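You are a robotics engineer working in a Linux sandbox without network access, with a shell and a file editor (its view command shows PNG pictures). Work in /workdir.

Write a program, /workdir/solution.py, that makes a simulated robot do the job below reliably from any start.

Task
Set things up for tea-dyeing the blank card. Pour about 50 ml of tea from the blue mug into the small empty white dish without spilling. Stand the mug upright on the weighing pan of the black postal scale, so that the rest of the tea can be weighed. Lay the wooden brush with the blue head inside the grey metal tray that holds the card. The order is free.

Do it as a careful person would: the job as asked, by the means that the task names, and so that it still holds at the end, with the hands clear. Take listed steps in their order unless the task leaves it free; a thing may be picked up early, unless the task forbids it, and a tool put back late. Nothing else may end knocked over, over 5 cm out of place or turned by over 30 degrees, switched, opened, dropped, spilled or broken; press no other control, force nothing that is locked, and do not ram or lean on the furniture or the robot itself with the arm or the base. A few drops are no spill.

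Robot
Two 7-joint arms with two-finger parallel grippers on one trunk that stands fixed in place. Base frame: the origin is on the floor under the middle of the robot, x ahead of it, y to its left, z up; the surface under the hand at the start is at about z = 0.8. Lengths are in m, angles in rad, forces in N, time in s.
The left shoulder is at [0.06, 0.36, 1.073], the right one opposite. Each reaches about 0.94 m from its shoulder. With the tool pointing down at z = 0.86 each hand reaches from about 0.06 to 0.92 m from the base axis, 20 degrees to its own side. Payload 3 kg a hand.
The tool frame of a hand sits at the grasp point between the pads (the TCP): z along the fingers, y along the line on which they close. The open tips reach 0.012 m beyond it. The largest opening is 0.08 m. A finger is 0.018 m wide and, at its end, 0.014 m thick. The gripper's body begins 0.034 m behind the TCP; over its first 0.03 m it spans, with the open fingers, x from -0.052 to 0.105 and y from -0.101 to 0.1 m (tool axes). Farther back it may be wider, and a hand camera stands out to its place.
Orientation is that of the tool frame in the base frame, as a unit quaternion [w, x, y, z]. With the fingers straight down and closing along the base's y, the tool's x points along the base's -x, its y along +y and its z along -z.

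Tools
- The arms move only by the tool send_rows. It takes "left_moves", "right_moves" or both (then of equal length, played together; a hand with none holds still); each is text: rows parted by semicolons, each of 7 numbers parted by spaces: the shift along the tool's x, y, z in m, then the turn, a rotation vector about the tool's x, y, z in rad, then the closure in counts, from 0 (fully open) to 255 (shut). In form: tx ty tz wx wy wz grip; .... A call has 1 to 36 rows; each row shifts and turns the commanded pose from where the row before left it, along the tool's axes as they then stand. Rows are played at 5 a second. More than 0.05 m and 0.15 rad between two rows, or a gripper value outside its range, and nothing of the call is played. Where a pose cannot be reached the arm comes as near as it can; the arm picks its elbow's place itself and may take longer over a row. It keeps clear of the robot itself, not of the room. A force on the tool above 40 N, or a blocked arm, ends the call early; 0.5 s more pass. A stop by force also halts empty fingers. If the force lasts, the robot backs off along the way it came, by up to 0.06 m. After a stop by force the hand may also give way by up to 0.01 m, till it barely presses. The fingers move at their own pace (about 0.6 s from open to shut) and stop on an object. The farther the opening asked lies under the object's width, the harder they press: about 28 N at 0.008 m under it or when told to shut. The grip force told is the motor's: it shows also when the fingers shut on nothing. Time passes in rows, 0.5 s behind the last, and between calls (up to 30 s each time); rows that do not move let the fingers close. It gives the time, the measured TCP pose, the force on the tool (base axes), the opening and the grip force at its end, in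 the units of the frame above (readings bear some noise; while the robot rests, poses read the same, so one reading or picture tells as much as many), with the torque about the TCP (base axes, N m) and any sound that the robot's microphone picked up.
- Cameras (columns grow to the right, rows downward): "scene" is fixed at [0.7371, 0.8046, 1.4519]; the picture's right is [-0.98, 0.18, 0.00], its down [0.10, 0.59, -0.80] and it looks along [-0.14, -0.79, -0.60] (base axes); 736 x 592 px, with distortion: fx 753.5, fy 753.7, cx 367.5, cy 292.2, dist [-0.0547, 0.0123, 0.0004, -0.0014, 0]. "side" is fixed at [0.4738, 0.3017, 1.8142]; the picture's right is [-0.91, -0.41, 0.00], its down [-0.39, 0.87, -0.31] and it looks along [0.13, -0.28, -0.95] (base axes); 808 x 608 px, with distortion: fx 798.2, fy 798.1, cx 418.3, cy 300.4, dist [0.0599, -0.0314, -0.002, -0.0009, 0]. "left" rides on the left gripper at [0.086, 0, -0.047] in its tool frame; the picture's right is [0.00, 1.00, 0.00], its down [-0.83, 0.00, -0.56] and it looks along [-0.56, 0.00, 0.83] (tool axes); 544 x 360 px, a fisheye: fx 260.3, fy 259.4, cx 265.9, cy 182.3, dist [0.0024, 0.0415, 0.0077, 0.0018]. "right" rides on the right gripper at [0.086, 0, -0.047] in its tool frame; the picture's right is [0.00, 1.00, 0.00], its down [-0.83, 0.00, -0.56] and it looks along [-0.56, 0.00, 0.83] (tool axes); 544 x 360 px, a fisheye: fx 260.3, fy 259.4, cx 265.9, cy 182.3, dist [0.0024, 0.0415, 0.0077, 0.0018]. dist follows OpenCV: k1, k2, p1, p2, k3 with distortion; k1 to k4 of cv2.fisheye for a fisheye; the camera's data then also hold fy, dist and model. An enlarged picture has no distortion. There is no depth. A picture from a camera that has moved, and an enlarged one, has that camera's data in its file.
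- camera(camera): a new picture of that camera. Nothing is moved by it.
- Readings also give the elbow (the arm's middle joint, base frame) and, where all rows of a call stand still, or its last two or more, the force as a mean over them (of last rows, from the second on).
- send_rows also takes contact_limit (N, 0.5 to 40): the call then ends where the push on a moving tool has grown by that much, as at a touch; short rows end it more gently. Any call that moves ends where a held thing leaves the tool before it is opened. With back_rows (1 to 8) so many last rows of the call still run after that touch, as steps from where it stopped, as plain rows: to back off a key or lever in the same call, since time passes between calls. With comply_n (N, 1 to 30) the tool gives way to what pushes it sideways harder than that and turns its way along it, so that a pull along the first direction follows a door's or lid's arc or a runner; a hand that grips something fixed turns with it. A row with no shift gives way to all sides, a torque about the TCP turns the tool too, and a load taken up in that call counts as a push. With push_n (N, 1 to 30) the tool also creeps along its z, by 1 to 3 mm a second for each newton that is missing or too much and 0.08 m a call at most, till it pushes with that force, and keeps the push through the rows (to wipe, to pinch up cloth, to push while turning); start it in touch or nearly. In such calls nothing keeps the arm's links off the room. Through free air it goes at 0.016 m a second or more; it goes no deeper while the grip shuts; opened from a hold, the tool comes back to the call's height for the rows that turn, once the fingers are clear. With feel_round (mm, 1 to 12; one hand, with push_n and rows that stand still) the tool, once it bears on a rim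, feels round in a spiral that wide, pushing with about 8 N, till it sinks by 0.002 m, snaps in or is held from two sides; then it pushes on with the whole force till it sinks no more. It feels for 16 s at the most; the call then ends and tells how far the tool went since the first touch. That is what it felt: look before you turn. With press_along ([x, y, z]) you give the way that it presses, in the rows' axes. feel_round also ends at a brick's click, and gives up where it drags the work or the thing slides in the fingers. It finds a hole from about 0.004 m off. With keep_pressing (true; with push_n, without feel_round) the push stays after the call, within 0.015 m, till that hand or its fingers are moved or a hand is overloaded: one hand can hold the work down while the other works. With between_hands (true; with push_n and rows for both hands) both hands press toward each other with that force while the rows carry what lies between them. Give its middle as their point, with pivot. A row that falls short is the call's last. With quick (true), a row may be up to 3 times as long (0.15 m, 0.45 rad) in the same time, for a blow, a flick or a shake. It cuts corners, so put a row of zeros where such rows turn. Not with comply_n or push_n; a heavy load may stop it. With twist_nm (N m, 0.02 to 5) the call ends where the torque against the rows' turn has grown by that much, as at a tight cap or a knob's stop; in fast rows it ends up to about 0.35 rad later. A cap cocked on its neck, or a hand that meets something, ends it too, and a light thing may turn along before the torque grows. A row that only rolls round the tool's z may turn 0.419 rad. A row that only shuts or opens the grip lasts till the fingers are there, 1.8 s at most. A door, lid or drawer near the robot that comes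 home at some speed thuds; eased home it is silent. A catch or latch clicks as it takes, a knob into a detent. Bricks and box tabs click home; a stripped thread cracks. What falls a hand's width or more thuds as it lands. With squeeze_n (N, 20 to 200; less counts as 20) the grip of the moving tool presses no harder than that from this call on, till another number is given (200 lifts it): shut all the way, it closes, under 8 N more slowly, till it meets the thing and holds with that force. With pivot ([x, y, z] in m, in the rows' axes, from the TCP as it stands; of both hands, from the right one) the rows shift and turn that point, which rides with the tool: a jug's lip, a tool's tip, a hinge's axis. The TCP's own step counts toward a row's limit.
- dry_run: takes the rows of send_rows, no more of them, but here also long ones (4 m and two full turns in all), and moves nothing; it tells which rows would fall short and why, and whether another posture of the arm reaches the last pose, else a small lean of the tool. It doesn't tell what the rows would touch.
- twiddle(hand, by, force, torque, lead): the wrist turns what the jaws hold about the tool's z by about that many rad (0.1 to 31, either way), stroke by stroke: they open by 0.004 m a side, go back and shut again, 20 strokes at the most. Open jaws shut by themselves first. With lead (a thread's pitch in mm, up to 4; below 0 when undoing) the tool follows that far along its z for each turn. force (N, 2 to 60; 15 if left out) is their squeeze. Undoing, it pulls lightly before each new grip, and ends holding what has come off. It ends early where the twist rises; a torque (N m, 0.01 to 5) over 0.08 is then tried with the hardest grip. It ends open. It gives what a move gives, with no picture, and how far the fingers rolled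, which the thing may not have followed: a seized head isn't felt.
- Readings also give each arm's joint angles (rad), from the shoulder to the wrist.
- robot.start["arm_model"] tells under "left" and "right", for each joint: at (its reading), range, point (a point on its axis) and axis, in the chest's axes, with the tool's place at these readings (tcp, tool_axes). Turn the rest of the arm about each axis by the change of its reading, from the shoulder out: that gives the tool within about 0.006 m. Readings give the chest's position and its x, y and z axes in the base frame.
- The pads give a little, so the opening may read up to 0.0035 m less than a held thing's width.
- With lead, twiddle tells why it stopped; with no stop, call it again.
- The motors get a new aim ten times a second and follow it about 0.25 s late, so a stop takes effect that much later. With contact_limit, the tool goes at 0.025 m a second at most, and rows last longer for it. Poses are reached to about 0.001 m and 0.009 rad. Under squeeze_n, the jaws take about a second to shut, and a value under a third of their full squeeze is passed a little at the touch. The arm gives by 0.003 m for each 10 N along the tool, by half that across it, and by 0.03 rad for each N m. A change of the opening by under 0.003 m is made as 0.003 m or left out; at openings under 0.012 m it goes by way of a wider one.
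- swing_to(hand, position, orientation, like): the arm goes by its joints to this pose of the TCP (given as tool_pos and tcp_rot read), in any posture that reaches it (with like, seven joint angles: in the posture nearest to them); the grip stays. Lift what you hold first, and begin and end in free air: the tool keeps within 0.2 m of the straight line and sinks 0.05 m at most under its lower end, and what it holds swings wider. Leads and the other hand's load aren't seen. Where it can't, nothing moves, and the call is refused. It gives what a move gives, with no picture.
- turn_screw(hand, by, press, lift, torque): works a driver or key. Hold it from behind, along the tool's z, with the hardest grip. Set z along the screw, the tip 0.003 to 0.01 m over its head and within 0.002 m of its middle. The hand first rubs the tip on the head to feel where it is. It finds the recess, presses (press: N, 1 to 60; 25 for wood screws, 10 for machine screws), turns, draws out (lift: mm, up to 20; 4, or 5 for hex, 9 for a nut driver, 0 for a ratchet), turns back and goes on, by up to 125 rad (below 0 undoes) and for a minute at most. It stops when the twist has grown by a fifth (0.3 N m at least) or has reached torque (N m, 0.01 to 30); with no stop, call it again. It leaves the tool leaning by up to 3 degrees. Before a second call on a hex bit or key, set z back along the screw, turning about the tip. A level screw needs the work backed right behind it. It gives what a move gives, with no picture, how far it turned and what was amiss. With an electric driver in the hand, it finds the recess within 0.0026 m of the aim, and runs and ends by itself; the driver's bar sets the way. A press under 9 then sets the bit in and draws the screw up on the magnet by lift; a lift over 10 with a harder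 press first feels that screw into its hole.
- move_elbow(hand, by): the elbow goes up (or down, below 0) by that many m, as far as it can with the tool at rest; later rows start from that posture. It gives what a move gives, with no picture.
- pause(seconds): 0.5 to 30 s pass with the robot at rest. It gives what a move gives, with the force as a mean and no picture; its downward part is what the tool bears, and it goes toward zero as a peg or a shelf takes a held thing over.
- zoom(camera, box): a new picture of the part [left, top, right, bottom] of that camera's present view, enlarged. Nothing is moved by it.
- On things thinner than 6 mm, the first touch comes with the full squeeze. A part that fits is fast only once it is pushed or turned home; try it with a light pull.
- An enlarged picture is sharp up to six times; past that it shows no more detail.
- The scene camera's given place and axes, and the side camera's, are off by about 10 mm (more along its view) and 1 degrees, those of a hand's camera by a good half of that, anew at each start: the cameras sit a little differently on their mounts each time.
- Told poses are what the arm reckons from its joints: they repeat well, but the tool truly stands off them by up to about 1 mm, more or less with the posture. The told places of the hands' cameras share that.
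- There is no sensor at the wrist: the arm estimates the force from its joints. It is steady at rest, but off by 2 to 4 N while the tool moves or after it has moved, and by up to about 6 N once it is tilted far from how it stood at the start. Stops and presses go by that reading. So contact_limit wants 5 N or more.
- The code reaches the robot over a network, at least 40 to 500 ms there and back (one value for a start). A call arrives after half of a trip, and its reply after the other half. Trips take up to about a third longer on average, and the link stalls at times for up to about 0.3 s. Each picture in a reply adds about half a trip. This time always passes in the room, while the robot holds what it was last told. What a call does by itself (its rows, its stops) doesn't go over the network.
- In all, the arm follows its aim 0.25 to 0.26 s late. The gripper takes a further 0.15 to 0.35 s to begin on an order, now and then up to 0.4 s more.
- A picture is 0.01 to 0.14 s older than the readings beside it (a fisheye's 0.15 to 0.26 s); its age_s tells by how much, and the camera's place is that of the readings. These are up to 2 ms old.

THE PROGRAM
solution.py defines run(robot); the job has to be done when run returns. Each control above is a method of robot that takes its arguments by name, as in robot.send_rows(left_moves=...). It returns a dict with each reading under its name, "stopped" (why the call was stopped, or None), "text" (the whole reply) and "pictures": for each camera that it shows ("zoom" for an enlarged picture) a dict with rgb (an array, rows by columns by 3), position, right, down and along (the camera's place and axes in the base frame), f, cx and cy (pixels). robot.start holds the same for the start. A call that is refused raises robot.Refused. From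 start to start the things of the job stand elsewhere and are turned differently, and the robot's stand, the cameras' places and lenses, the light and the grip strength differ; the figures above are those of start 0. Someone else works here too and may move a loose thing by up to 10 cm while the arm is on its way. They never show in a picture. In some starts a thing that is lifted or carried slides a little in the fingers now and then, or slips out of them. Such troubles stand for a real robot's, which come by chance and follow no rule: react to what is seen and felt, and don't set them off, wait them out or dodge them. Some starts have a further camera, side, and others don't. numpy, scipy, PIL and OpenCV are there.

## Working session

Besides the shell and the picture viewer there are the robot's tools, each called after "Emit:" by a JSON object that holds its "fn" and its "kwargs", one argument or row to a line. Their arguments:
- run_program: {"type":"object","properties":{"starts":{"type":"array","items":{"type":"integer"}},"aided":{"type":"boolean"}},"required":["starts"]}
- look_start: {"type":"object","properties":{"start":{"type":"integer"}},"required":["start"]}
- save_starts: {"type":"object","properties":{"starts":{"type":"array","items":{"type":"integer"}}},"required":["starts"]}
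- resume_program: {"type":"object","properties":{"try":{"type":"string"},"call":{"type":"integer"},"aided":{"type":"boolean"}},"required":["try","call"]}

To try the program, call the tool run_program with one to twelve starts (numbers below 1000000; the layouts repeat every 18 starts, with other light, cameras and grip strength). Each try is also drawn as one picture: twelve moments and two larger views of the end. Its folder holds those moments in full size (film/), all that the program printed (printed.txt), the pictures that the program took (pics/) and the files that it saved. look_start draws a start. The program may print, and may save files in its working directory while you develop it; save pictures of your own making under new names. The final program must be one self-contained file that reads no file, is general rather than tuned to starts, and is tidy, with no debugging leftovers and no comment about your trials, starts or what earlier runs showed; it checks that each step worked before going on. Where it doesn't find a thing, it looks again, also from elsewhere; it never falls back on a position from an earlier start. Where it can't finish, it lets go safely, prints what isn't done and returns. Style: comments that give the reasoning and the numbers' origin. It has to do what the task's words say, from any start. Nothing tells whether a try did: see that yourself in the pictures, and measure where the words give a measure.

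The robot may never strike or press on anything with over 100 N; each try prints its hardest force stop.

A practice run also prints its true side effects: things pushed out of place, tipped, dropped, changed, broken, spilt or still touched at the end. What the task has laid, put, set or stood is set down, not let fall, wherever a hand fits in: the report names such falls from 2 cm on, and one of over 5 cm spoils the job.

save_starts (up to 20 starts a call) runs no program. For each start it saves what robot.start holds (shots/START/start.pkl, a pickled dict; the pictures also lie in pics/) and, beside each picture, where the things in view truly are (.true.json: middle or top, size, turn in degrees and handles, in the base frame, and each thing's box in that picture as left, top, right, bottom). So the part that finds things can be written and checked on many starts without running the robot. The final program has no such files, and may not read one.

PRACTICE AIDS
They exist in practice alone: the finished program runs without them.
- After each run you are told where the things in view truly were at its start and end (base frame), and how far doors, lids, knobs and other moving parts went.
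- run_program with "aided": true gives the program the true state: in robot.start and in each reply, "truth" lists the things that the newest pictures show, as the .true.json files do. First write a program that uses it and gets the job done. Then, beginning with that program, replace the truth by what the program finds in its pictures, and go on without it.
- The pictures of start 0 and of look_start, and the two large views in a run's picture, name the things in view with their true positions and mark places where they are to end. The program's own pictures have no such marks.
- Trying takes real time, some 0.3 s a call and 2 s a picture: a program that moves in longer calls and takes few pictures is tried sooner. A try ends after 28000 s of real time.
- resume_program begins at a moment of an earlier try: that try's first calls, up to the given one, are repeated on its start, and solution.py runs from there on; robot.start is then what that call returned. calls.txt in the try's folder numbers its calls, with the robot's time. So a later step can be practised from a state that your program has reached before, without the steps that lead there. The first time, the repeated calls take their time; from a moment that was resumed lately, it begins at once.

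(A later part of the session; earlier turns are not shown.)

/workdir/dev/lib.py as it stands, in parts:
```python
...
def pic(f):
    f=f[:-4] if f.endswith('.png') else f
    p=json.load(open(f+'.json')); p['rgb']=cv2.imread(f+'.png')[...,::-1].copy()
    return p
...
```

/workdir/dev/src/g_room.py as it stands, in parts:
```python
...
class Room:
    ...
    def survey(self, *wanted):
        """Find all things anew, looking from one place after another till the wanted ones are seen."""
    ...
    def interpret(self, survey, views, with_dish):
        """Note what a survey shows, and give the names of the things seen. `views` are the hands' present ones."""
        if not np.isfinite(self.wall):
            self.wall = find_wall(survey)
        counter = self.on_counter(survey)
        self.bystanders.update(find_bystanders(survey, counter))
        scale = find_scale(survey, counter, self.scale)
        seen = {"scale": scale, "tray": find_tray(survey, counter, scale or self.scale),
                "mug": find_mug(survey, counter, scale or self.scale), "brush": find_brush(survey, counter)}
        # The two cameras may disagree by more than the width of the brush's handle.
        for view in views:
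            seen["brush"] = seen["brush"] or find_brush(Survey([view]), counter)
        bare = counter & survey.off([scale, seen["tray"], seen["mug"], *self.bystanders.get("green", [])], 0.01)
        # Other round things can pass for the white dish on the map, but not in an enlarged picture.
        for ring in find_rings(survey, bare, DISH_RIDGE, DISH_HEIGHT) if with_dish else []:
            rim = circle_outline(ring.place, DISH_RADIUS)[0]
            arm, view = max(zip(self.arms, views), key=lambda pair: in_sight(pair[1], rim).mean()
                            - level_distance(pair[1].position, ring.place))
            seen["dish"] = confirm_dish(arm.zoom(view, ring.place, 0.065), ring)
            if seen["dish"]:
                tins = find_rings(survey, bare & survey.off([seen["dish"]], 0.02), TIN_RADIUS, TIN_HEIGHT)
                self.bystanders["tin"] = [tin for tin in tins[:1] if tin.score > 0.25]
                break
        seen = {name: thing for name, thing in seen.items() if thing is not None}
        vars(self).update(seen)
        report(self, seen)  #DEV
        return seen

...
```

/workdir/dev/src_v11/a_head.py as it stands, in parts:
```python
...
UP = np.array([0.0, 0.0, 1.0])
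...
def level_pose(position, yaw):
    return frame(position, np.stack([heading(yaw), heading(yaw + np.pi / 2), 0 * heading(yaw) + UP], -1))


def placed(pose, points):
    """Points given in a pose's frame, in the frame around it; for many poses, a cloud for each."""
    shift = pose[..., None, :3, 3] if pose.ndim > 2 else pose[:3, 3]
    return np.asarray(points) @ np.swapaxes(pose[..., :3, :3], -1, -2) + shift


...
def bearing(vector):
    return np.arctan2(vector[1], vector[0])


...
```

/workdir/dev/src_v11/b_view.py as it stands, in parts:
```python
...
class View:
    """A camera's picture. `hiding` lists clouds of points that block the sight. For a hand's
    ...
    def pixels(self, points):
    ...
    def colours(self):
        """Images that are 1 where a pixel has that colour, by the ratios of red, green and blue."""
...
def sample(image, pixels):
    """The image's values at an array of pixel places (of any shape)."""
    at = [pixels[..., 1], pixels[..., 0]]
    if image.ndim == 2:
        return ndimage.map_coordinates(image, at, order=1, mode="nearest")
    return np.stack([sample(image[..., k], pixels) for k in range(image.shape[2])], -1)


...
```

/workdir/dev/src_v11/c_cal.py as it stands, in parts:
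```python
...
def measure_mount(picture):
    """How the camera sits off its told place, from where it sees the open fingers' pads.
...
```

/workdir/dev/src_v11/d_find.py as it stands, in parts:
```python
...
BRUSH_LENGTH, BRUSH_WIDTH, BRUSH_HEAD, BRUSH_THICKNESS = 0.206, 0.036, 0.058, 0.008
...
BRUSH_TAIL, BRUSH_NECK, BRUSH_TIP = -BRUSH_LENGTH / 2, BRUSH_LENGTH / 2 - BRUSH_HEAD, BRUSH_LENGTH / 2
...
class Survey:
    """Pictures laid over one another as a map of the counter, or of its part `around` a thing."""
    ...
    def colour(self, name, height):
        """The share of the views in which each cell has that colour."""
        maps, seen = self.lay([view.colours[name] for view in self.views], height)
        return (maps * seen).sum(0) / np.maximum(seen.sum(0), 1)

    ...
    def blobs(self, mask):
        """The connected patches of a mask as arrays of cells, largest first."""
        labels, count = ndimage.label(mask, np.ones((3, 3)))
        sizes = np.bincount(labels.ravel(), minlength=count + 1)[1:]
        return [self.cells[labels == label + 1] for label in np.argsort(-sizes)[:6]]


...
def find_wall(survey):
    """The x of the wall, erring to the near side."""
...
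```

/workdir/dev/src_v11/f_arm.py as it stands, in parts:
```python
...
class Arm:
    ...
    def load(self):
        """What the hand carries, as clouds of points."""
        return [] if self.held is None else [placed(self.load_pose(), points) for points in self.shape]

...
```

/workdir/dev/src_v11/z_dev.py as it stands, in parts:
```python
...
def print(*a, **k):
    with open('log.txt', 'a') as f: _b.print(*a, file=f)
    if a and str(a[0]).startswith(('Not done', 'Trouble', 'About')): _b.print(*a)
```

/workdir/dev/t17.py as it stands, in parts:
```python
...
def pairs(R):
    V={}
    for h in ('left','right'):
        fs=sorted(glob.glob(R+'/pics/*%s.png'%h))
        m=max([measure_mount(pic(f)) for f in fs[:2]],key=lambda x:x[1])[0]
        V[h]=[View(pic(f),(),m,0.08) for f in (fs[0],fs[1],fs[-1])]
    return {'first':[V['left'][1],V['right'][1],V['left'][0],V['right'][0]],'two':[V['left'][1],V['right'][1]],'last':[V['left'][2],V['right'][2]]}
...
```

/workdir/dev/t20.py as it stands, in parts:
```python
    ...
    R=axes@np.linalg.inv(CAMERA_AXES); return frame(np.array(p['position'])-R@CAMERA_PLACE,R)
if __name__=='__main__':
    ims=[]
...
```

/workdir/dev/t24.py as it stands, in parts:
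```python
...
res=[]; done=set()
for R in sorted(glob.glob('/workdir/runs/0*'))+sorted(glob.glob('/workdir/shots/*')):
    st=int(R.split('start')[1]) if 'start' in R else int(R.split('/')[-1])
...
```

View /workdir/dev/m.png

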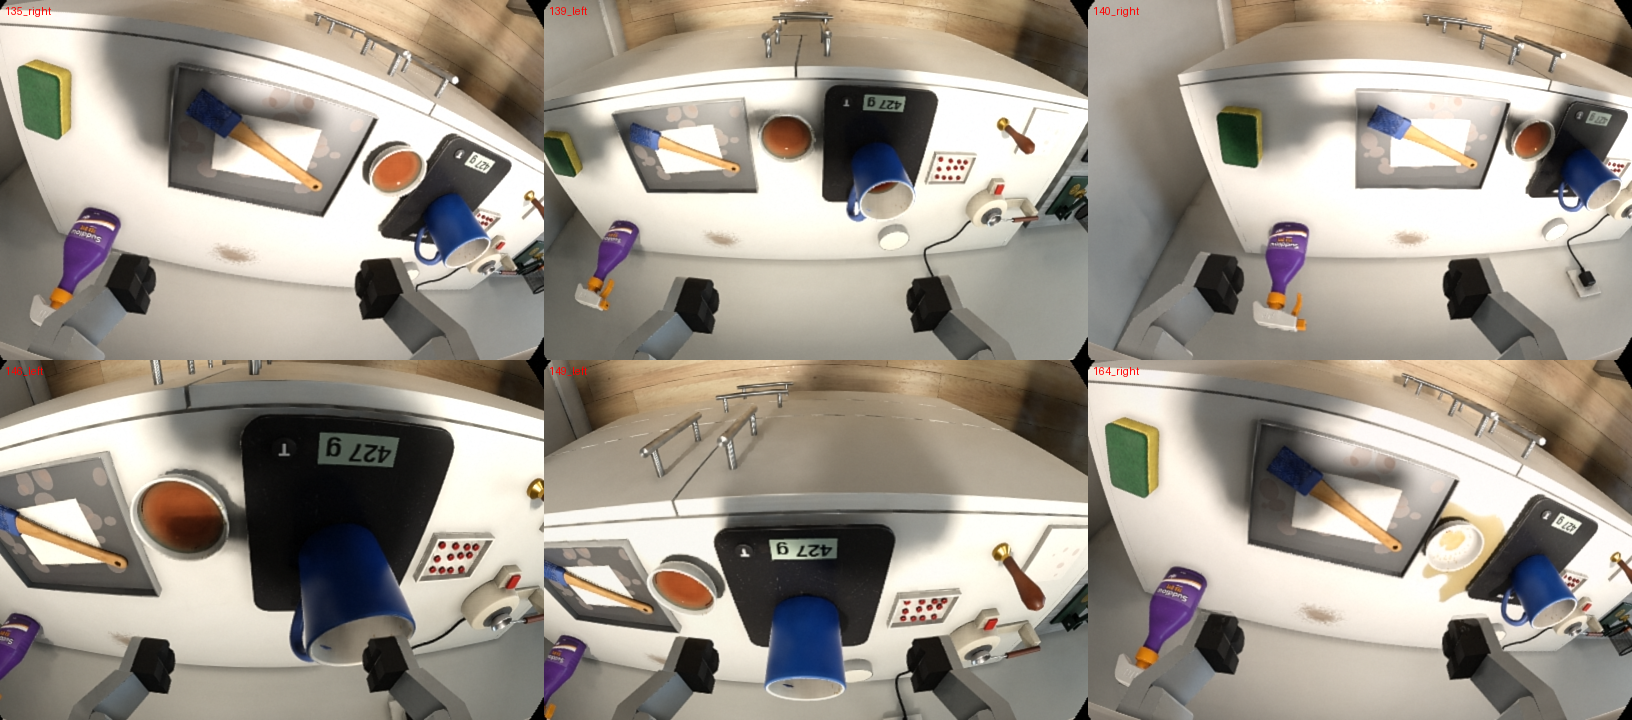

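```bash
cd /workdir/dev; nproc; cat > t30.py <<'E'
from lib import *
import multiprocessing as mp
cv2.setNumThreads(1)
def cands(survey,on):
    wood, blue = (survey.colour(name, BRUSH_THICKNESS * 0.75) for name in ("wood", "blue")); out=[]
    for blob in survey.blobs(on & (ndimage.gaussian_filter(wood, 0.8) > 0.4)):
        if len(blob) < 60: break
        _,sv,vt=np.linalg.svd(blob - blob.mean(0), full_matrices=False); axis=vt[0]; sv=sv/np.sqrt(len(blob))
        for ahead in (axis, -axis):
            aside = np.cross(UP, ahead)
            middles = blob.mean(0) + np.arange(-0.06, 0.11, 0.001)[:, None] * ahead
            def share(layer, first, last, width):
                strip = (np.linspace(first, last, 12)[:, None, None] * ahead + np.array([-width, 0, width])[:, None] * aside).reshape(-1, 3)
                cells = ((middles[:, None] + strip)[..., :2] - survey.cells[0, 0, :2]) / survey.cell
                return sample(layer, cells[..., ::-1]).mean(1)
            tail, neck, tip = BRUSH_TAIL, BRUSH_NECK, BRUSH_TIP
            handle, head = share(wood, tail + 0.015, neck, 0.003), share(blue, neck, tip, 0.008)
            ends = (share(wood, neck - 0.01, neck, 0.003) - share(wood, neck, neck + 0.01, 0.003) + share(wood, tail, tail + 0.02, 0.003) - share(wood, tail - 0.02, tail, 0.003))
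            score = handle + 0.5 * head + 0.25 * ends; at = score.argmax()
            if handle[at] > 0.45 and head[at] > 0.3:
                out.append(np.round([*middles[at][:2],np.degrees(bearing(ahead)),score[at],handle[at],head[at],sv[0],sv[1]],4).tolist())
    return out
def one(R):
    res=[]; V={}
    try:
        for h in ('left','right'):
            fs=sorted(glob.glob(R+'/pics/*%s.png'%h)); ps=[pic(f) for f in fs]
            m=max([measure_mount(p) for p in ps[:2]],key=lambda x:x[1])[0]
            V[h]=[(int(os.path.basename(f)[:3]),View(p,(),m,0.08)) for f,p in zip(fs,ps) if p['position'][2]>0.97]
        S=Survey([V['left'][1][1],V['right'][1][1],V['left'][0][1],V['right'][0][1]]); wall=find_wall(S)
        on=(S.cells[...,0]<wall+0.004)&(S.cells[...,0]>wall-0.45)
        res.append((R,'quad',cands(S,on)))
        for h in V:
            for n,v in V[h]: res.append((R,'%03d_%s'%(n,h),cands(Survey([v]),on)))
        for n,v in V['left']:
            for k,w in V['right']:
                if k==n+1: res.append((R,'pair%03d'%n,cands(Survey([v,w]),on)))
    except Exception as e: P(R,repr(e))
    return res
if __name__=='__main__':
    Rs=[R for R in sorted(glob.glob('/workdir/runs/0*')) if int(R.split('/')[-1][:3]) in (30,31,33,44,51,52,56,59,62)]
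    with mp.Pool(4) as p: res=sum(p.map(one,Rs),[])
    pickle.dump(res,open('t30.pkl','wb')); P(len(Rs),len(res))
E
time OMP_NUM_THREADS=1 python3 t30.py 2>&1 | tail -5
python3 - <<'E'
import pickle,numpy as np
res=pickle.load(open('/workdir/dev/t30.pkl','rb'))
A=np.array([c for r in res for c in r[2]])
print(len(A)); print(np.histogram(A[:,7]*1000,bins=[0,2,3,4,5,6,7,8,9,10,12,15,30])); print(np.histogram(A[:,3],bins=np.arange(0.6,2.1,0.1)))
for R,k,cs in res:
    for c in cs:
        if c[7]>0.0075 or c[3]<1.0: print(R[14:],k,c)
for R,k,cs in res:
    if R.endswith('062_start3') and k[-3:] in('139','140') or (R.endswith('062_start3') and k[:3] in ('139','140')): print(k,cs)
E
```

```text
2
81 1447
1380
(array([  0,   2,  41, 594, 602,  36,   0,   0,   0,   1,   1, 103]), array([ 0,  2,  3,  4,  5,  6,  7,  8,  9, 10, 12, 15, 30]))
(array([  0,   7,  28,  35,  33,  11,  19,   8,  23,  49, 125, 431, 610,
         1]), array([0.6, 0.7, 0.8, 0.9, 1. , 1.1, 1.2, 1.3, 1.4, 1.5, 1.6, 1.7, 1.8,
       1.9, 2. ]))
030_start5401 067_left [0.5782, 0.1749, 67.1873, 0.9652, 0.4837, 0.5691, 0.0185, 0.0175]
030_start5402 063_left [0.6777, 0.0508, 54.1264, 0.911, 0.499, 0.3853, 0.0193, 0.0175]
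030_start5402 133_left [0.6779, 0.0502, 54.0862, 0.8584, 0.4914, 0.3238, 0.0186, 0.0168]
030_start5403 061_left [0.6268, 0.1798, 52.5905, 0.962, 0.4968, 0.4832, 0.0191, 0.0177]
030_start5403 097_left [0.618, 0.1881, 60.9704, 1.1122, 0.4875, 0.8169, 0.0187, 0.0176]
030_start5403 pair097 [0.6103, 0.2038, 71.6888, 1.0375, 0.4514, 0.9424, 0.0214, 0.0175]
030_start5404 058_right [0.5382, 0.0992, 91.5207, 0.9131, 0.5, 0.5072, 0.0186, 0.0159]
030_start5404 pair101 [0.5491, 0.1144, 78.4023, 1.0411, 0.451, 0.892, 0.021, 0.0178]
030_start5405 065_left [0.5263, 0.1804, 50.2497, 0.9686, 0.4877, 0.5122, 0.019, 0.0174]
030_start5406 pair095 [0.5438, 0.081, 83.4119, 0.8943, 0.4583, 0.5306, 0.0195, 0.0174]
030_start5407 064_left [0.6038, 0.1721, 48.6822, 0.8606, 0.4897, 0.3337, 0.0185, 0.0174]
030_start5407 120_left [0.5988, 0.1773, 51.739, 0.8929, 0.4686, 0.4639, 0.018, 0.0174]
030_start5408 128_left [0.5761, 0.1765, 54.1731, 1.0142, 0.4834, 0.6284, 0.0186, 0.0177]
031_start5409 100_left [0.6265, 0.1958, 57.3941, 0.9962, 0.4824, 0.6324, 0.0182, 0.0174]
031_start5410 068_left [0.5298, 0.1655, 50.2213, 0.9286, 0.494, 0.42, 0.019, 0.0177]
031_start5411 058_left [0.6335, 0.0836, 45.3236, 0.8891, 0.4957, 0.3793, 0.0185, 0.0167]
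031_start5411 062_left [0.6249, 0.0936, 56.2138, 1.0401, 0.4922, 0.7025, 0.0184, 0.0168]
031_start5411 109_left [0.6221, 0.0931, 56.3287, 1.0004, 0.4982, 0.6865, 0.0177, 0.0166]
031_start5411 pair109 [0.5864, -0.0169, -91.1991, 0.7799, 0.4542, 0.3028, 0.0194, 0.0168]
031_start5412 067_left [0.5826, 0.1605, 50.8061, 0.9207, 0.4836, 0.4347, 0.0187, 0.0176]
031_start5413 066_left [0.576, 0.2387, 48.6911, 0.9375, 0.4995, 0.4463, 0.0189, 0.0172]
031_start5414 063_left [0.5849, 0.0692, 46.487, 0.8947, 0.4858, 0.381, 0.0188, 0.0171]
031_start5414 pair099 [0.5357, -0.018, -93.2666, 0.9214, 0.495, 0.7218, 0.0213, 0.0178]
031_start5416 064_left [0.6242, 0.1727, 55.5952, 1.0165, 0.4941, 0.6007, 0.019, 0.0173]
031_start5416 101_left [0.6205, 0.1769, 58.3751, 1.034, 0.474, 0.6971, 0.0184, 0.0174]
031_start5416 pair101 [0.5895, 0.1935, 87.5528, 0.772, 0.4557, 0.3395, 0.0199, 0.0171]
031_start5416 pair101 [0.5841, 0.0667, -92.4472, 0.9487, 0.4583, 0.6481, 0.0199, 0.0171]
033_start7200 084_left [0.8516, -0.0706, 67.0504, 0.8711, 0.5155, 0.3108, 0.0235, 0.0038]
033_start7201 069_left [0.5837, 0.1738, 63.9207, 0.9573, 0.4748, 0.5438, 0.0187, 0.0177]
033_start7201 pair106 [0.5531, 0.1938, 89.0123, 0.9253, 0.4556, 0.6832, 0.0214, 0.018]
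033_start7202 062_left [0.6757, 0.0518, 54.8545, 0.937, 0.4982, 0.425, 0.0194, 0.0177]
033_start7202 138_left [0.6737, 0.05, 55.4215, 0.8942, 0.4993, 0.3684, 0.0188, 0.0169]
033_start7202 pair138 [0.6325, 0.0718, 93.0886, 0.9728, 0.4536, 0.7308, 0.0213, 0.0175]
033_start7203 061_left [0.624, 0.1812, 56.5894, 1.0348, 0.4963, 0.6755, 0.0186, 0.0174]
033_start7204 056_right [0.5407, 0.0997, 95.7179, 0.8225, 0.4899, 0.4092, 0.0186, 0.0115]
033_start7205 065_left [0.5202, 0.1843, 59.2891, 1.1091, 0.4818, 0.8313, 0.0186, 0.0169]
033_start7206 057_right [0.5367, 0.0698, 90.9533, 0.8317, 0.4956, 0.3348, 0.0191, 0.0153]
033_start7207 061_left [0.6098, 0.1637, 41.5867, 0.8741, 0.4966, 0.3124, 0.0191, 0.0168]
033_start7207 064_left [0.5945, 0.1814, 59.4719, 1.0924, 0.4777, 0.7889, 0.0188, 0.0175]
033_start7208 063_left [0.5749, 0.1778, 57.3617, 1.084, 0.4803, 0.7738, 0.0188, 0.0175]
033_start7209 065_left [0.6225, 0.1928, 56.518, 1.0457, 0.4991, 0.6698, 0.0187, 0.0174]
033_start7209 101_left [0.6168, 0.1982, 61.7182, 1.0856, 0.4835, 0.8052, 0.0182, 0.0173]
033_start7210 068_left [0.5294, 0.1646, 50.3958, 0.9129, 0.4693, 0.4647, 0.0184, 0.0171]
033_start7211 062_left [0.629, 0.0917, 52.6292, 0.9551, 0.4852, 0.5013, 0.0187, 0.0172]
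033_start7211 109_left [0.6293, 0.0912, 51.1089, 0.8608, 0.4844, 0.3573, 0.0182, 0.0167]
044_start9001 pair113 [0.5452, 0.1936, 94.3914, 0.7592, 0.4541, 0.3358, 0.0204, 0.0177]
044_start9002 061_left [0.677, 0.0518, 53.1777, 1.0018, 0.5, 0.5517, 0.0193, 0.0176]
044_start9002 126_left [0.677, 0.0498, 51.0044, 0.9195, 0.4901, 0.4327, 0.0187, 0.017]
044_start9002 pair126 [0.6525, 0.0693, 76.8482, 0.7656, 0.4579, 0.3235, 0.0216, 0.0175]
044_start9003 060_left [0.6241, 0.1832, 57.0647, 1.0471, 0.4813, 0.698, 0.0187, 0.0172]
044_start9003 pair081 [0.61, 0.2022, 71.6435, 1.079, 0.458, 0.9533, 0.0203, 0.0173]
044_start9003 pair188 [0.612, 0.2017, 69.9864, 1.0714, 0.4557, 0.9407, 0.0202, 0.0173]
044_start9004 058_right [0.5422, 0.1009, 83.65, 0.9843, 0.4739, 0.5929, 0.019, 0.0175]
044_start9004 pair112 [0.5485, 0.1097, 79.8089, 1.0062, 0.4542, 0.7691, 0.0196, 0.0177]
044_start9005 066_left [0.5202, 0.1859, 57.9992, 1.0696, 0.4935, 0.7424, 0.0185, 0.0169]
044_start9006 127_right [0.571, -0.0276, -61.1565, 0.9293, 0.4998, 0.5766, 0.0178, 0.0159]
044_start9007 062_left [0.6081, 0.1664, 43.4718, 0.9035, 0.4979, 0.3659, 0.0189, 0.0166]
044_start9007 066_left [0.5986, 0.1766, 53.3503, 0.9986, 0.4926, 0.6026, 0.0185, 0.0174]
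044_start9007 pair158 [0.5513, 0.1092, -106.3804, 0.7262, 0.4875, 0.4774, 0.0189, 0.0173]
044_start9008 064_left [0.5791, 0.1731, 49.4193, 0.8686, 0.4811, 0.3438, 0.0186, 0.0172]
051_start9009 066_left [0.6209, 0.1956, 59.2891, 1.0667, 0.4841, 0.7401, 0.0184, 0.0172]
051_start9009 124_left [0.6095, 0.2026, 69.7895, 1.1438, 0.4931, 0.9176, 0.0182, 0.0168]
051_start9010 065_left [0.5269, 0.1668, 50.5297, 0.9256, 0.4966, 0.4576, 0.0183, 0.017]
051_start9011 065_left [0.629, 0.0905, 50.9636, 0.9408, 0.4789, 0.4856, 0.0187, 0.017]
051_start9011 130_left [0.6226, 0.0935, 56.8064, 0.9983, 0.4949, 0.6509, 0.018, 0.0167]
051_start9012 066_left [0.5812, 0.1615, 50.4501, 0.8996, 0.4771, 0.4229, 0.0184, 0.0171]
051_start9013 063_left [0.5852, 0.2325, 43.2131, 0.8881, 0.4972, 0.3665, 0.0187, 0.0166]
051_start9013 067_left [0.5794, 0.2409, 51.019, 0.9785, 0.4959, 0.5385, 0.0188, 0.0169]
051_start9014 067_left [0.5822, 0.0711, 47.7041, 0.8991, 0.4858, 0.3748, 0.0192, 0.0175]
051_start9014 pair168 [0.5475, 0.0974, 80.4473, 0.9919, 0.4535, 0.7992, 0.0211, 0.0179]
051_start9015 068_left [0.5785, 0.1203, 46.5113, 0.9005, 0.4722, 0.4067, 0.0189, 0.0175]
051_start9015 pair114 [0.5432, 0.1457, 79.7226, 1.0293, 0.4549, 0.8459, 0.0195, 0.0176]
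051_start9016 066_left [0.6315, 0.1676, 49.3114, 0.8512, 0.4876, 0.3369, 0.0182, 0.0171]
051_start9017 111_right [0.5752, -0.0161, -58.897, 0.8726, 0.4958, 0.4249, 0.0179, 0.016]
052_start10802 136_left [0.6814, 0.0475, 52.0095, 0.869, 0.4982, 0.362, 0.0184, 0.0164]
052_start10806 087_right [0.5899, 0.0485, 33.8624, 0.9046, 0.4875, 0.46, 0.0183, 0.0172]
052_start10806 pair157 [0.548, 0.0821, 78.3959, 1.0307, 0.4575, 0.8382, 0.0203, 0.0175]
052_start10807 064_left [0.6036, 0.1655, 45.4408, 0.8877, 0.4924, 0.3518, 0.0188, 0.0166]
052_start10808 pair102 [0.5667, 0.1941, 64.4146, 1.0201, 0.4535, 0.8775, 0.0208, 0.0177]
056_start14409 063_left [0.6414, 0.1759, 38.8275, 0.888, 0.4998, 0.347, 0.0188, 0.0167]
056_start14409 pair145 [0.6113, 0.2156, 73.5658, 1.0425, 0.4505, 0.9014, 0.0196, 0.0173]
056_start14414 pair120 [0.5493, 0.0975, 77.1722, 1.0422, 0.4563, 0.9021, 0.0215, 0.0175]
056_start14415 pair108 [0.5441, 0.0183, -79.1656, 0.7948, 0.4525, 0.3938, 0.0219, 0.0185]
056_start14416 108_left [0.6217, 0.1786, 59.693, 1.0537, 0.4896, 0.7192, 0.0185, 0.0174]
056_start14417 057_right [0.546, 0.0867, 80.0391, 1.0491, 0.4781, 0.7221, 0.0188, 0.0175]
056_start14417 061_right [0.5749, 0.0782, 55.352, 0.9909, 0.4844, 0.5658, 0.0189, 0.0177]
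056_start14417 pair103 [0.5408, 0.0975, 85.0555, 0.8389, 0.4559, 0.4613, 0.0204, 0.0175]
059_start16202 146_left [0.6752, 0.0494, 53.1941, 0.8976, 0.4961, 0.467, 0.0178, 0.0159]
059_start16202 147_right [0.6042, 0.0628, 123.4541, 0.794, 0.4992, 0.3493, 0.0173, 0.0162]
059_start16204 057_right [0.5378, 0.1004, 93.3493, 0.9027, 0.5, 0.459, 0.0194, 0.0149]
059_start16204 pair103 [0.5507, 0.1098, 75.2627, 1.0509, 0.4577, 0.9161, 0.0213, 0.0179]
059_start16206 061_right [0.5802, 0.0572, 45.4264, 0.8838, 0.4897, 0.3438, 0.019, 0.0177]
059_start16206 110_right [0.567, -0.0246, -54.7552, 0.8679, 0.4995, 0.4157, 0.0179, 0.0172]
062_start16203 069_left [0.6245, 0.1798, 51.4131, 0.9833, 0.4945, 0.5631, 0.0186, 0.0172]
062_start1806 063_right [0.5828, 0.0573, 45.397, 1.0193, 0.4979, 0.6351, 0.0186, 0.0174]
062_start1806 pair146 [0.5494, 0.0819, 76.7705, 1.0669, 0.455, 0.9149, 0.0202, 0.0172]
062_start3 063_left [0.6354, 0.1682, 42.9887, 0.9024, 0.4877, 0.3785, 0.019, 0.017]
062_start3 066_left [0.6224, 0.1843, 58.1093, 1.0755, 0.4885, 0.7262, 0.0191, 0.0176]
062_start3 139_left [0.6156, 0.1886, 61.6019, 1.1011, 0.4915, 0.8117, 0.0184, 0.0174]
062_start3 146_left [0.6309, 0.1766, 50.1627, 0.8835, 0.5, 0.3097, 0.0195, 0.0183]
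062_start3 149_left [0.6366, 0.1729, 53.9709, 1.059, 0.4984, 0.6672, 0.0192, 0.0158]
062_start3 pair139 [0.5959, 0.2067, 81.6235, 1.0072, 0.4534, 0.8513, 0.021, 0.0174]
062_start38 068_left [0.6756, 0.0503, 54.6454, 0.9373, 0.4996, 0.4567, 0.0189, 0.017]
062_start38 154_left [0.6735, 0.0476, 55.3365, 0.867, 0.4977, 0.3849, 0.0183, 0.0163]
062_start38 154_left [0.603, -0.0544, -124.6635, 0.8502, 0.4885, 0.3371, 0.0183, 0.0163]
062_start38 pair154 [0.6462, 0.0683, 83.1701, 0.9178, 0.457, 0.6118, 0.0201, 0.0165]
139_left [[0.6156, 0.1886, 61.6019, 1.1011, 0.4915, 0.8117, 0.0184, 0.0174], [0.6085, -0.0464, -110.9239, 1.4894, 0.7054, 0.8383, 0.0202, 0.0042], [0.6078, -0.046, -110.9713, 1.4921, 0.7092, 0.8348, 0.0157, 0.0025]]
140_right []
pair139 [[0.5959, 0.2067, 81.6235, 1.0072, 0.4534, 0.8513, 0.021, 0.0174]]
real	4m56.334s
user	7m54.596s
sys	0m25.249s
```

```bash
cd /workdir/dev; cat src/e_close.py | sed -n 1,125p; sed -n 175,260p src/e_close.py; python3 - <<'E'
from lib import *
R='/workdir/runs/062_start3'
for n,h in (('140_right','right'),('139_left','left')):
    v=View(pic(R+'/pics/'+n),(),measure_mount(pic(R+'/pics/000_'+h))[0],0.08)
    pts=placed(level_pose((0.6071,-0.0456,0.808),np.radians(-115)),[(a,0,0) for a in np.arange(-0.08,0.04,0.02)])
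    px=v.pixels(pts); P(n); P(np.c_[sample(v.rgb,px),sample(v.balanced,px),sample(v.colours['wood'],px)].round(1))
res=pickle.load(open('t30.pkl','rb'))
P([ (R[14:],k) for R,k,cs in res if k.startswith(('pair','quad')) and not any(c[7]<0.008 for c in cs)])
P([ (R[14:],k,c[3:6]) for R,k,cs in res for c in cs if c[7]<0.008 and c[3]<1.35])
E
```

```text
# ------------------------------------------------------------------ measuring from close by

# Standing, the mug can only be elsewhere on the top; held, it can only sink and tilt between the pads.
STANDING_SPREAD = (0.006, 0.006, 0.001, 0.004, 0.004)
HELD_SPREAD = (0.0006, 0.0015, 0.006, 0.1, 0.04)


def held_volume(tilt):
    """The ml that the mug holds when tilted so far: its bore below the level of the lip."""
    across = np.linspace(-MUG_BORE, MUG_BORE, 200)
    depth = np.clip(MUG_DEPTH - np.multiply.outer(np.tan(tilt), MUG_BORE - across), 0, None)
    return 1e6 * (2 * np.sqrt(MUG_BORE ** 2 - across ** 2) * depth).sum(-1) * (across[1] - across[0])


def tilt_holding(volume):
    tilts = np.radians(np.arange(89.0, -0.1, -0.25))
    return np.interp(volume, held_volume(tilts), tilts)


def fit_rim(view, mug):
    """The middle of a standing mug's rim, from the line where its blue glaze ends; or None."""
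    reach = view.focal[0] / np.linalg.norm(mug.place - view.position) * 0.001
    centre, on_edge = fit_outline(view, view.blueness(), lambda at: circle_outline(at, MUG_GLAZE), mug.place,
                                  [0.01, 0.01, 0.004], np.ceil(reach * np.array([8, 4, 1.5, 0.6])), 1.5)
    print("rim", np.round(centre, 4), round(on_edge.mean(), 2))  #DEV
    return centre if on_edge.mean() > 0.45 and abs(centre[2] - mug.place[2]) < 0.006 else None


def tea_depth(view, rim):
    """How far under the rim the tea stands: where the white far wall turns dark; or None."""
    far = bearing(rim - view.position) + np.radians(np.arange(-40, 41, 4))
    depths = np.arange(0.005, MUG_DEPTH, 0.00025)
    points = rim + MUG_BORE * heading(far) - depths[:, None, None] * UP
    sight = points - view.position
    opening = view.position + sight * (rim[2] - view.position[2]) / sight[..., 2:]
    inside = level_distance(opening, rim) < MUG_BORE - 0.001
    shade = np.log(sample(cv2.GaussianBlur(view.rgb[..., 1:].mean(-1), (0, 0), 1.0), view.pixels(points)) + 6.0)
    drop = -ndimage.gaussian_filter1d(shade, 3, axis=0, order=1, mode="nearest") * inside
    # The tea may still be rocking a little, so the line may lie aslant.
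    aside, (rows, columns) = np.sin(far - far.mean()), np.indices(drop.shape)
    lines = [ndimage.map_coordinates(drop, [rows + slant * aside, columns], order=1).mean(1)
             for slant in np.arange(-12, 13, 2)]
    strength = np.max(lines, 0)
    print("level", round(depths[strength.argmax()], 4), round(strength.max(), 3))  #DEV
    return depths[strength.argmax()] if strength.max() > 0.02 else None


def brush_in_space(views, sightings):
    """The brush's pose, from where it seems to lie on the counter in two views from side by side."""
    rays = np.array([unit(brush.place - view.position) for view, brush in zip(views, sightings)])
    across = np.eye(3) - rays[:, :, None] * rays[:, None]
    middle = np.linalg.solve(across.sum(0), sum(part @ view.position for part, view in zip(across, views)))
    # Each view gives a plane that the handle lies in.
    axis = np.cross(*(np.cross(ray, heading(brush.yaw)) for ray, brush in zip(rays, sightings)))
    axis = unit(axis * (axis @ heading(sightings[0].yaw)))
    # It can't be under the counter, nor, propped on anything low, steeper than 0.3 rad.
    middle[2] = max(middle[2], COUNTER_Z + BRUSH_THICKNESS)
    steepest = min((middle[2] - COUNTER_Z - BRUSH_THICKNESS) / BRUSH_TIP, 0.3)
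    slope = np.clip(axis[2], -steepest, steepest)
    return level_pose(middle, bearing(axis)) @ frame(np.zeros(3), turn([0.0, -slope, 0.0]))


def shows_brush(view, pose):
    """Whether a close view shows the brush in that pose: wood all along its handle, blue at its head."""
    for colour, first, last, least in (("wood", BRUSH_TAIL + 0.015, BRUSH_NECK - 0.005, 0.8),
                                       ("blue", BRUSH_NECK + 0.005, BRUSH_TIP - 0.005, 0.4)):
        strip = placed(pose, np.linspace([(first, aside, 0.0) for aside in (-0.006, 0.0, 0.006)],
                                         [(last, aside, 0.0) for aside in (-0.006, 0.0, 0.006)], 24))
        seen = in_sight(view, strip[:, 1])
        found = sample(view.colours[colour], view.pixels(strip)).max(1)
        print("shows", colour, seen.sum(), round(float(found[seen].mean()), 2) if seen.any() else None)  #DEV
        if seen.sum() > 8 and found[seen].mean() < least:
            return False
    return True


def mug_outline(view, pose, handle, tcp):
    """The edge of the mug's blue body in a view, in the mug's own frame: both flanks, the foot, the rim.

    What is near the handle or the fingers is left out.
    """
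    eye, tcp = placed(np.linalg.inv(pose), [view.position, tcp])
    facing, half = bearing(eye), np.arccos(min(MUG_BODY / np.hypot(*eye[:2]), 1.0))
    rows = [(MUG_BODY * heading(angle) - depth * UP, UP, heading(angle))
            for angle in (facing - half, facing + half) for depth in np.linspace(0.012, 0.084, 9)]
    for angle in facing + half * np.linspace(-0.8, 0.8, 21):
        outward, along = heading(angle), heading(angle + np.pi / 2)
        rows += [(MUG_FOOT * outward - (MUG_HEIGHT - 0.003) * UP, along, -UP),
                 (MUG_GLAZE * outward, along, UP)]
    outline = np.stack(rows, 1)
    points = outline[0]
    arc = heading(handle) * MUG_HANDLE[:, :1] + (MUG_HANDLE[:, 1:] - MUG_HEIGHT) * UP
    apart = np.linalg.norm(unit(points - eye)[:, None] - unit(arc - eye), axis=-1) * np.linalg.norm(arc - eye, axis=-1)
    return outline[:, (apart.min(1) > 0.010) & (np.linalg.norm(points - tcp, axis=1) > 0.017)]


def placed_outline(pose, outline):
    return placed(pose, outline[0]), *(outline[1:] @ pose[:3, :3].T)


def shifted(pose, tcp, change):
    """A pose shifted along its x, y and z, and turned at the TCP about its x, y and, if given, z."""
    pivot = placed(np.linalg.inv(pose), tcp)
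    rotvec = change[..., 3:] @ np.eye(change.shape[-1] - 3, 3)
    return pose @ frame(pivot, turn(rotvec)) @ frame(change[..., :3] - pivot)


def best_shifted(view, image, outline, last, tcp, tries, spread, width):
    """The pose near the `last` one in which an outline best lies along steps down in an image.

    `tries` lists the values to try for each number of a change. A step of 1 within `width` pixels
    to either side counts in full.
    """
    normals = width * outline_in_picture(view, placed_outline(last, outline))[1]
    changes = np.stack(np.meshgrid(*tries), -1).reshape(-1, len(tries))
    poses = shifted(last, tcp, changes)
    pixels = view.pixels(placed(poses, outline[0]))
    steps = np.clip(sample(image, pixels - normals) - sample(image, pixels + normals), -1, 1)
    # A part may be outside the picture; where it would be inside and no edge shows, that counts against.
    fit = ((steps - 0.5) * view.shows(pixels, width + 2)).mean(1)
    best = (fit - 0.01 * np.linalg.norm(changes / spread, axis=1)).argmax()
    DEVOPT["fit"] = (changes[best], fit[best])  #DEV
    return poses[best]



140_right
[[252.5 199.5 121.9 240.1 198.7 130.8   1. ]
 [254.9 203.8 128.3 241.  200.9 136.    1. ]
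 [255.  217.3 144.5 241.4 214.4 152.8   0. ]
 [252.1 216.  139.8 239.7 215.3 150.3   0. ]
 [255.  224.  148.  241.9 221.8 156.8   0. ]
 [253.2 214.1 135.2 240.8 213.4 145.1   0. ]]
139_left
[[249.1 191.9 118.3 236.1 188.2 127.8   1. ]
 [238.7 183.  114.6 228.2 181.8 126.    0.9]
 [248.4 196.6 128.2 236.1 193.6 138.4   0.7]
 [250.7 202.6 132.3 238.8 200.1 143.5   0. ]
 [254.4 204.3 132.1 241.3 200.5 141.5   0.7]
 [253.2 198.8 122.2 241.7 196.1 131.9   1. ]]
[('033_start7200', 'quad'), ('033_start7200', 'pair003'), ('033_start7200', 'pair090'), ('033_start7200', 'pair095'), ('062_start3', 'pair139')]
[('030_start5403', '054_left', [1.2037, 0.5968, 0.8114]), ('031_start5414', '060_left', [1.2065, 0.5757, 0.857]), ('031_start5416', '056_left', [1.2198, 0.57, 0.8732]), ('033_start7200', '084_left', [0.8711, 0.5155, 0.3108]), ('033_start7203', '053_left', [1.2771, 0.6593, 0.8248]), ('033_start7206', 'quad', [1.1987, 0.563, 0.7179]), ('033_start7206', 'pair003', [1.239, 0.5937, 0.7182]), ('044_start9003', '053_left', [1.0529, 0.4529, 0.7915]), ('044_start9004', '105_right', [1.2283, 0.5322, 0.919]), ('044_start9004', '113_right', [1.2511, 0.564, 0.9069]), ('044_start9007', '066_left', [1.2315, 0.6121, 0.828]), ('051_start9014', '067_left', [1.2154, 0.5823, 0.8484]), ('051_start9016', '066_left', [1.1057, 0.4662, 0.8479]), ('051_start9016', '115_left', [1.1926, 0.5028, 0.9319]), ('051_start9016', '116_right', [1.2153, 0.5752, 0.8532]), ('051_start9016', 'pair115', [1.1512, 0.5129, 0.8957]), ('051_start9017', '014_right', [1.2135, 0.5767, 0.8575]), ('052_start10803', '056_left', [1.324, 0.7134, 0.8122]), ('059_start16203', '000_left', [1.1853, 0.5902, 0.7873]), ('059_start16203', '118_left', [1.2986, 0.6759, 0.8375]), ('059_start16203', '171_right', [1.206, 0.5782, 0.8386]), ('062_start16203',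 '000_left', [1.1913, 0.5963, 0.7885]), ('062_start16203', '061_left', [1.2201, 0.6058, 0.8179]), ('062_start3', '058_left', [1.1373, 0.5242, 0.8243]), ('062_start5408', 'pair346', [1.2382, 0.5789, 0.9024]), ('062_start5408', 'pair372', [1.2216, 0.5692, 0.8945]), ('062_start5408', 'pair390', [1.2135, 0.5584, 0.9154]), ('062_start5408', 'pair418', [1.2272, 0.5521, 0.9128]), ('062_start5408', 'pair437', [1.2218, 0.5585, 0.9112])]
```

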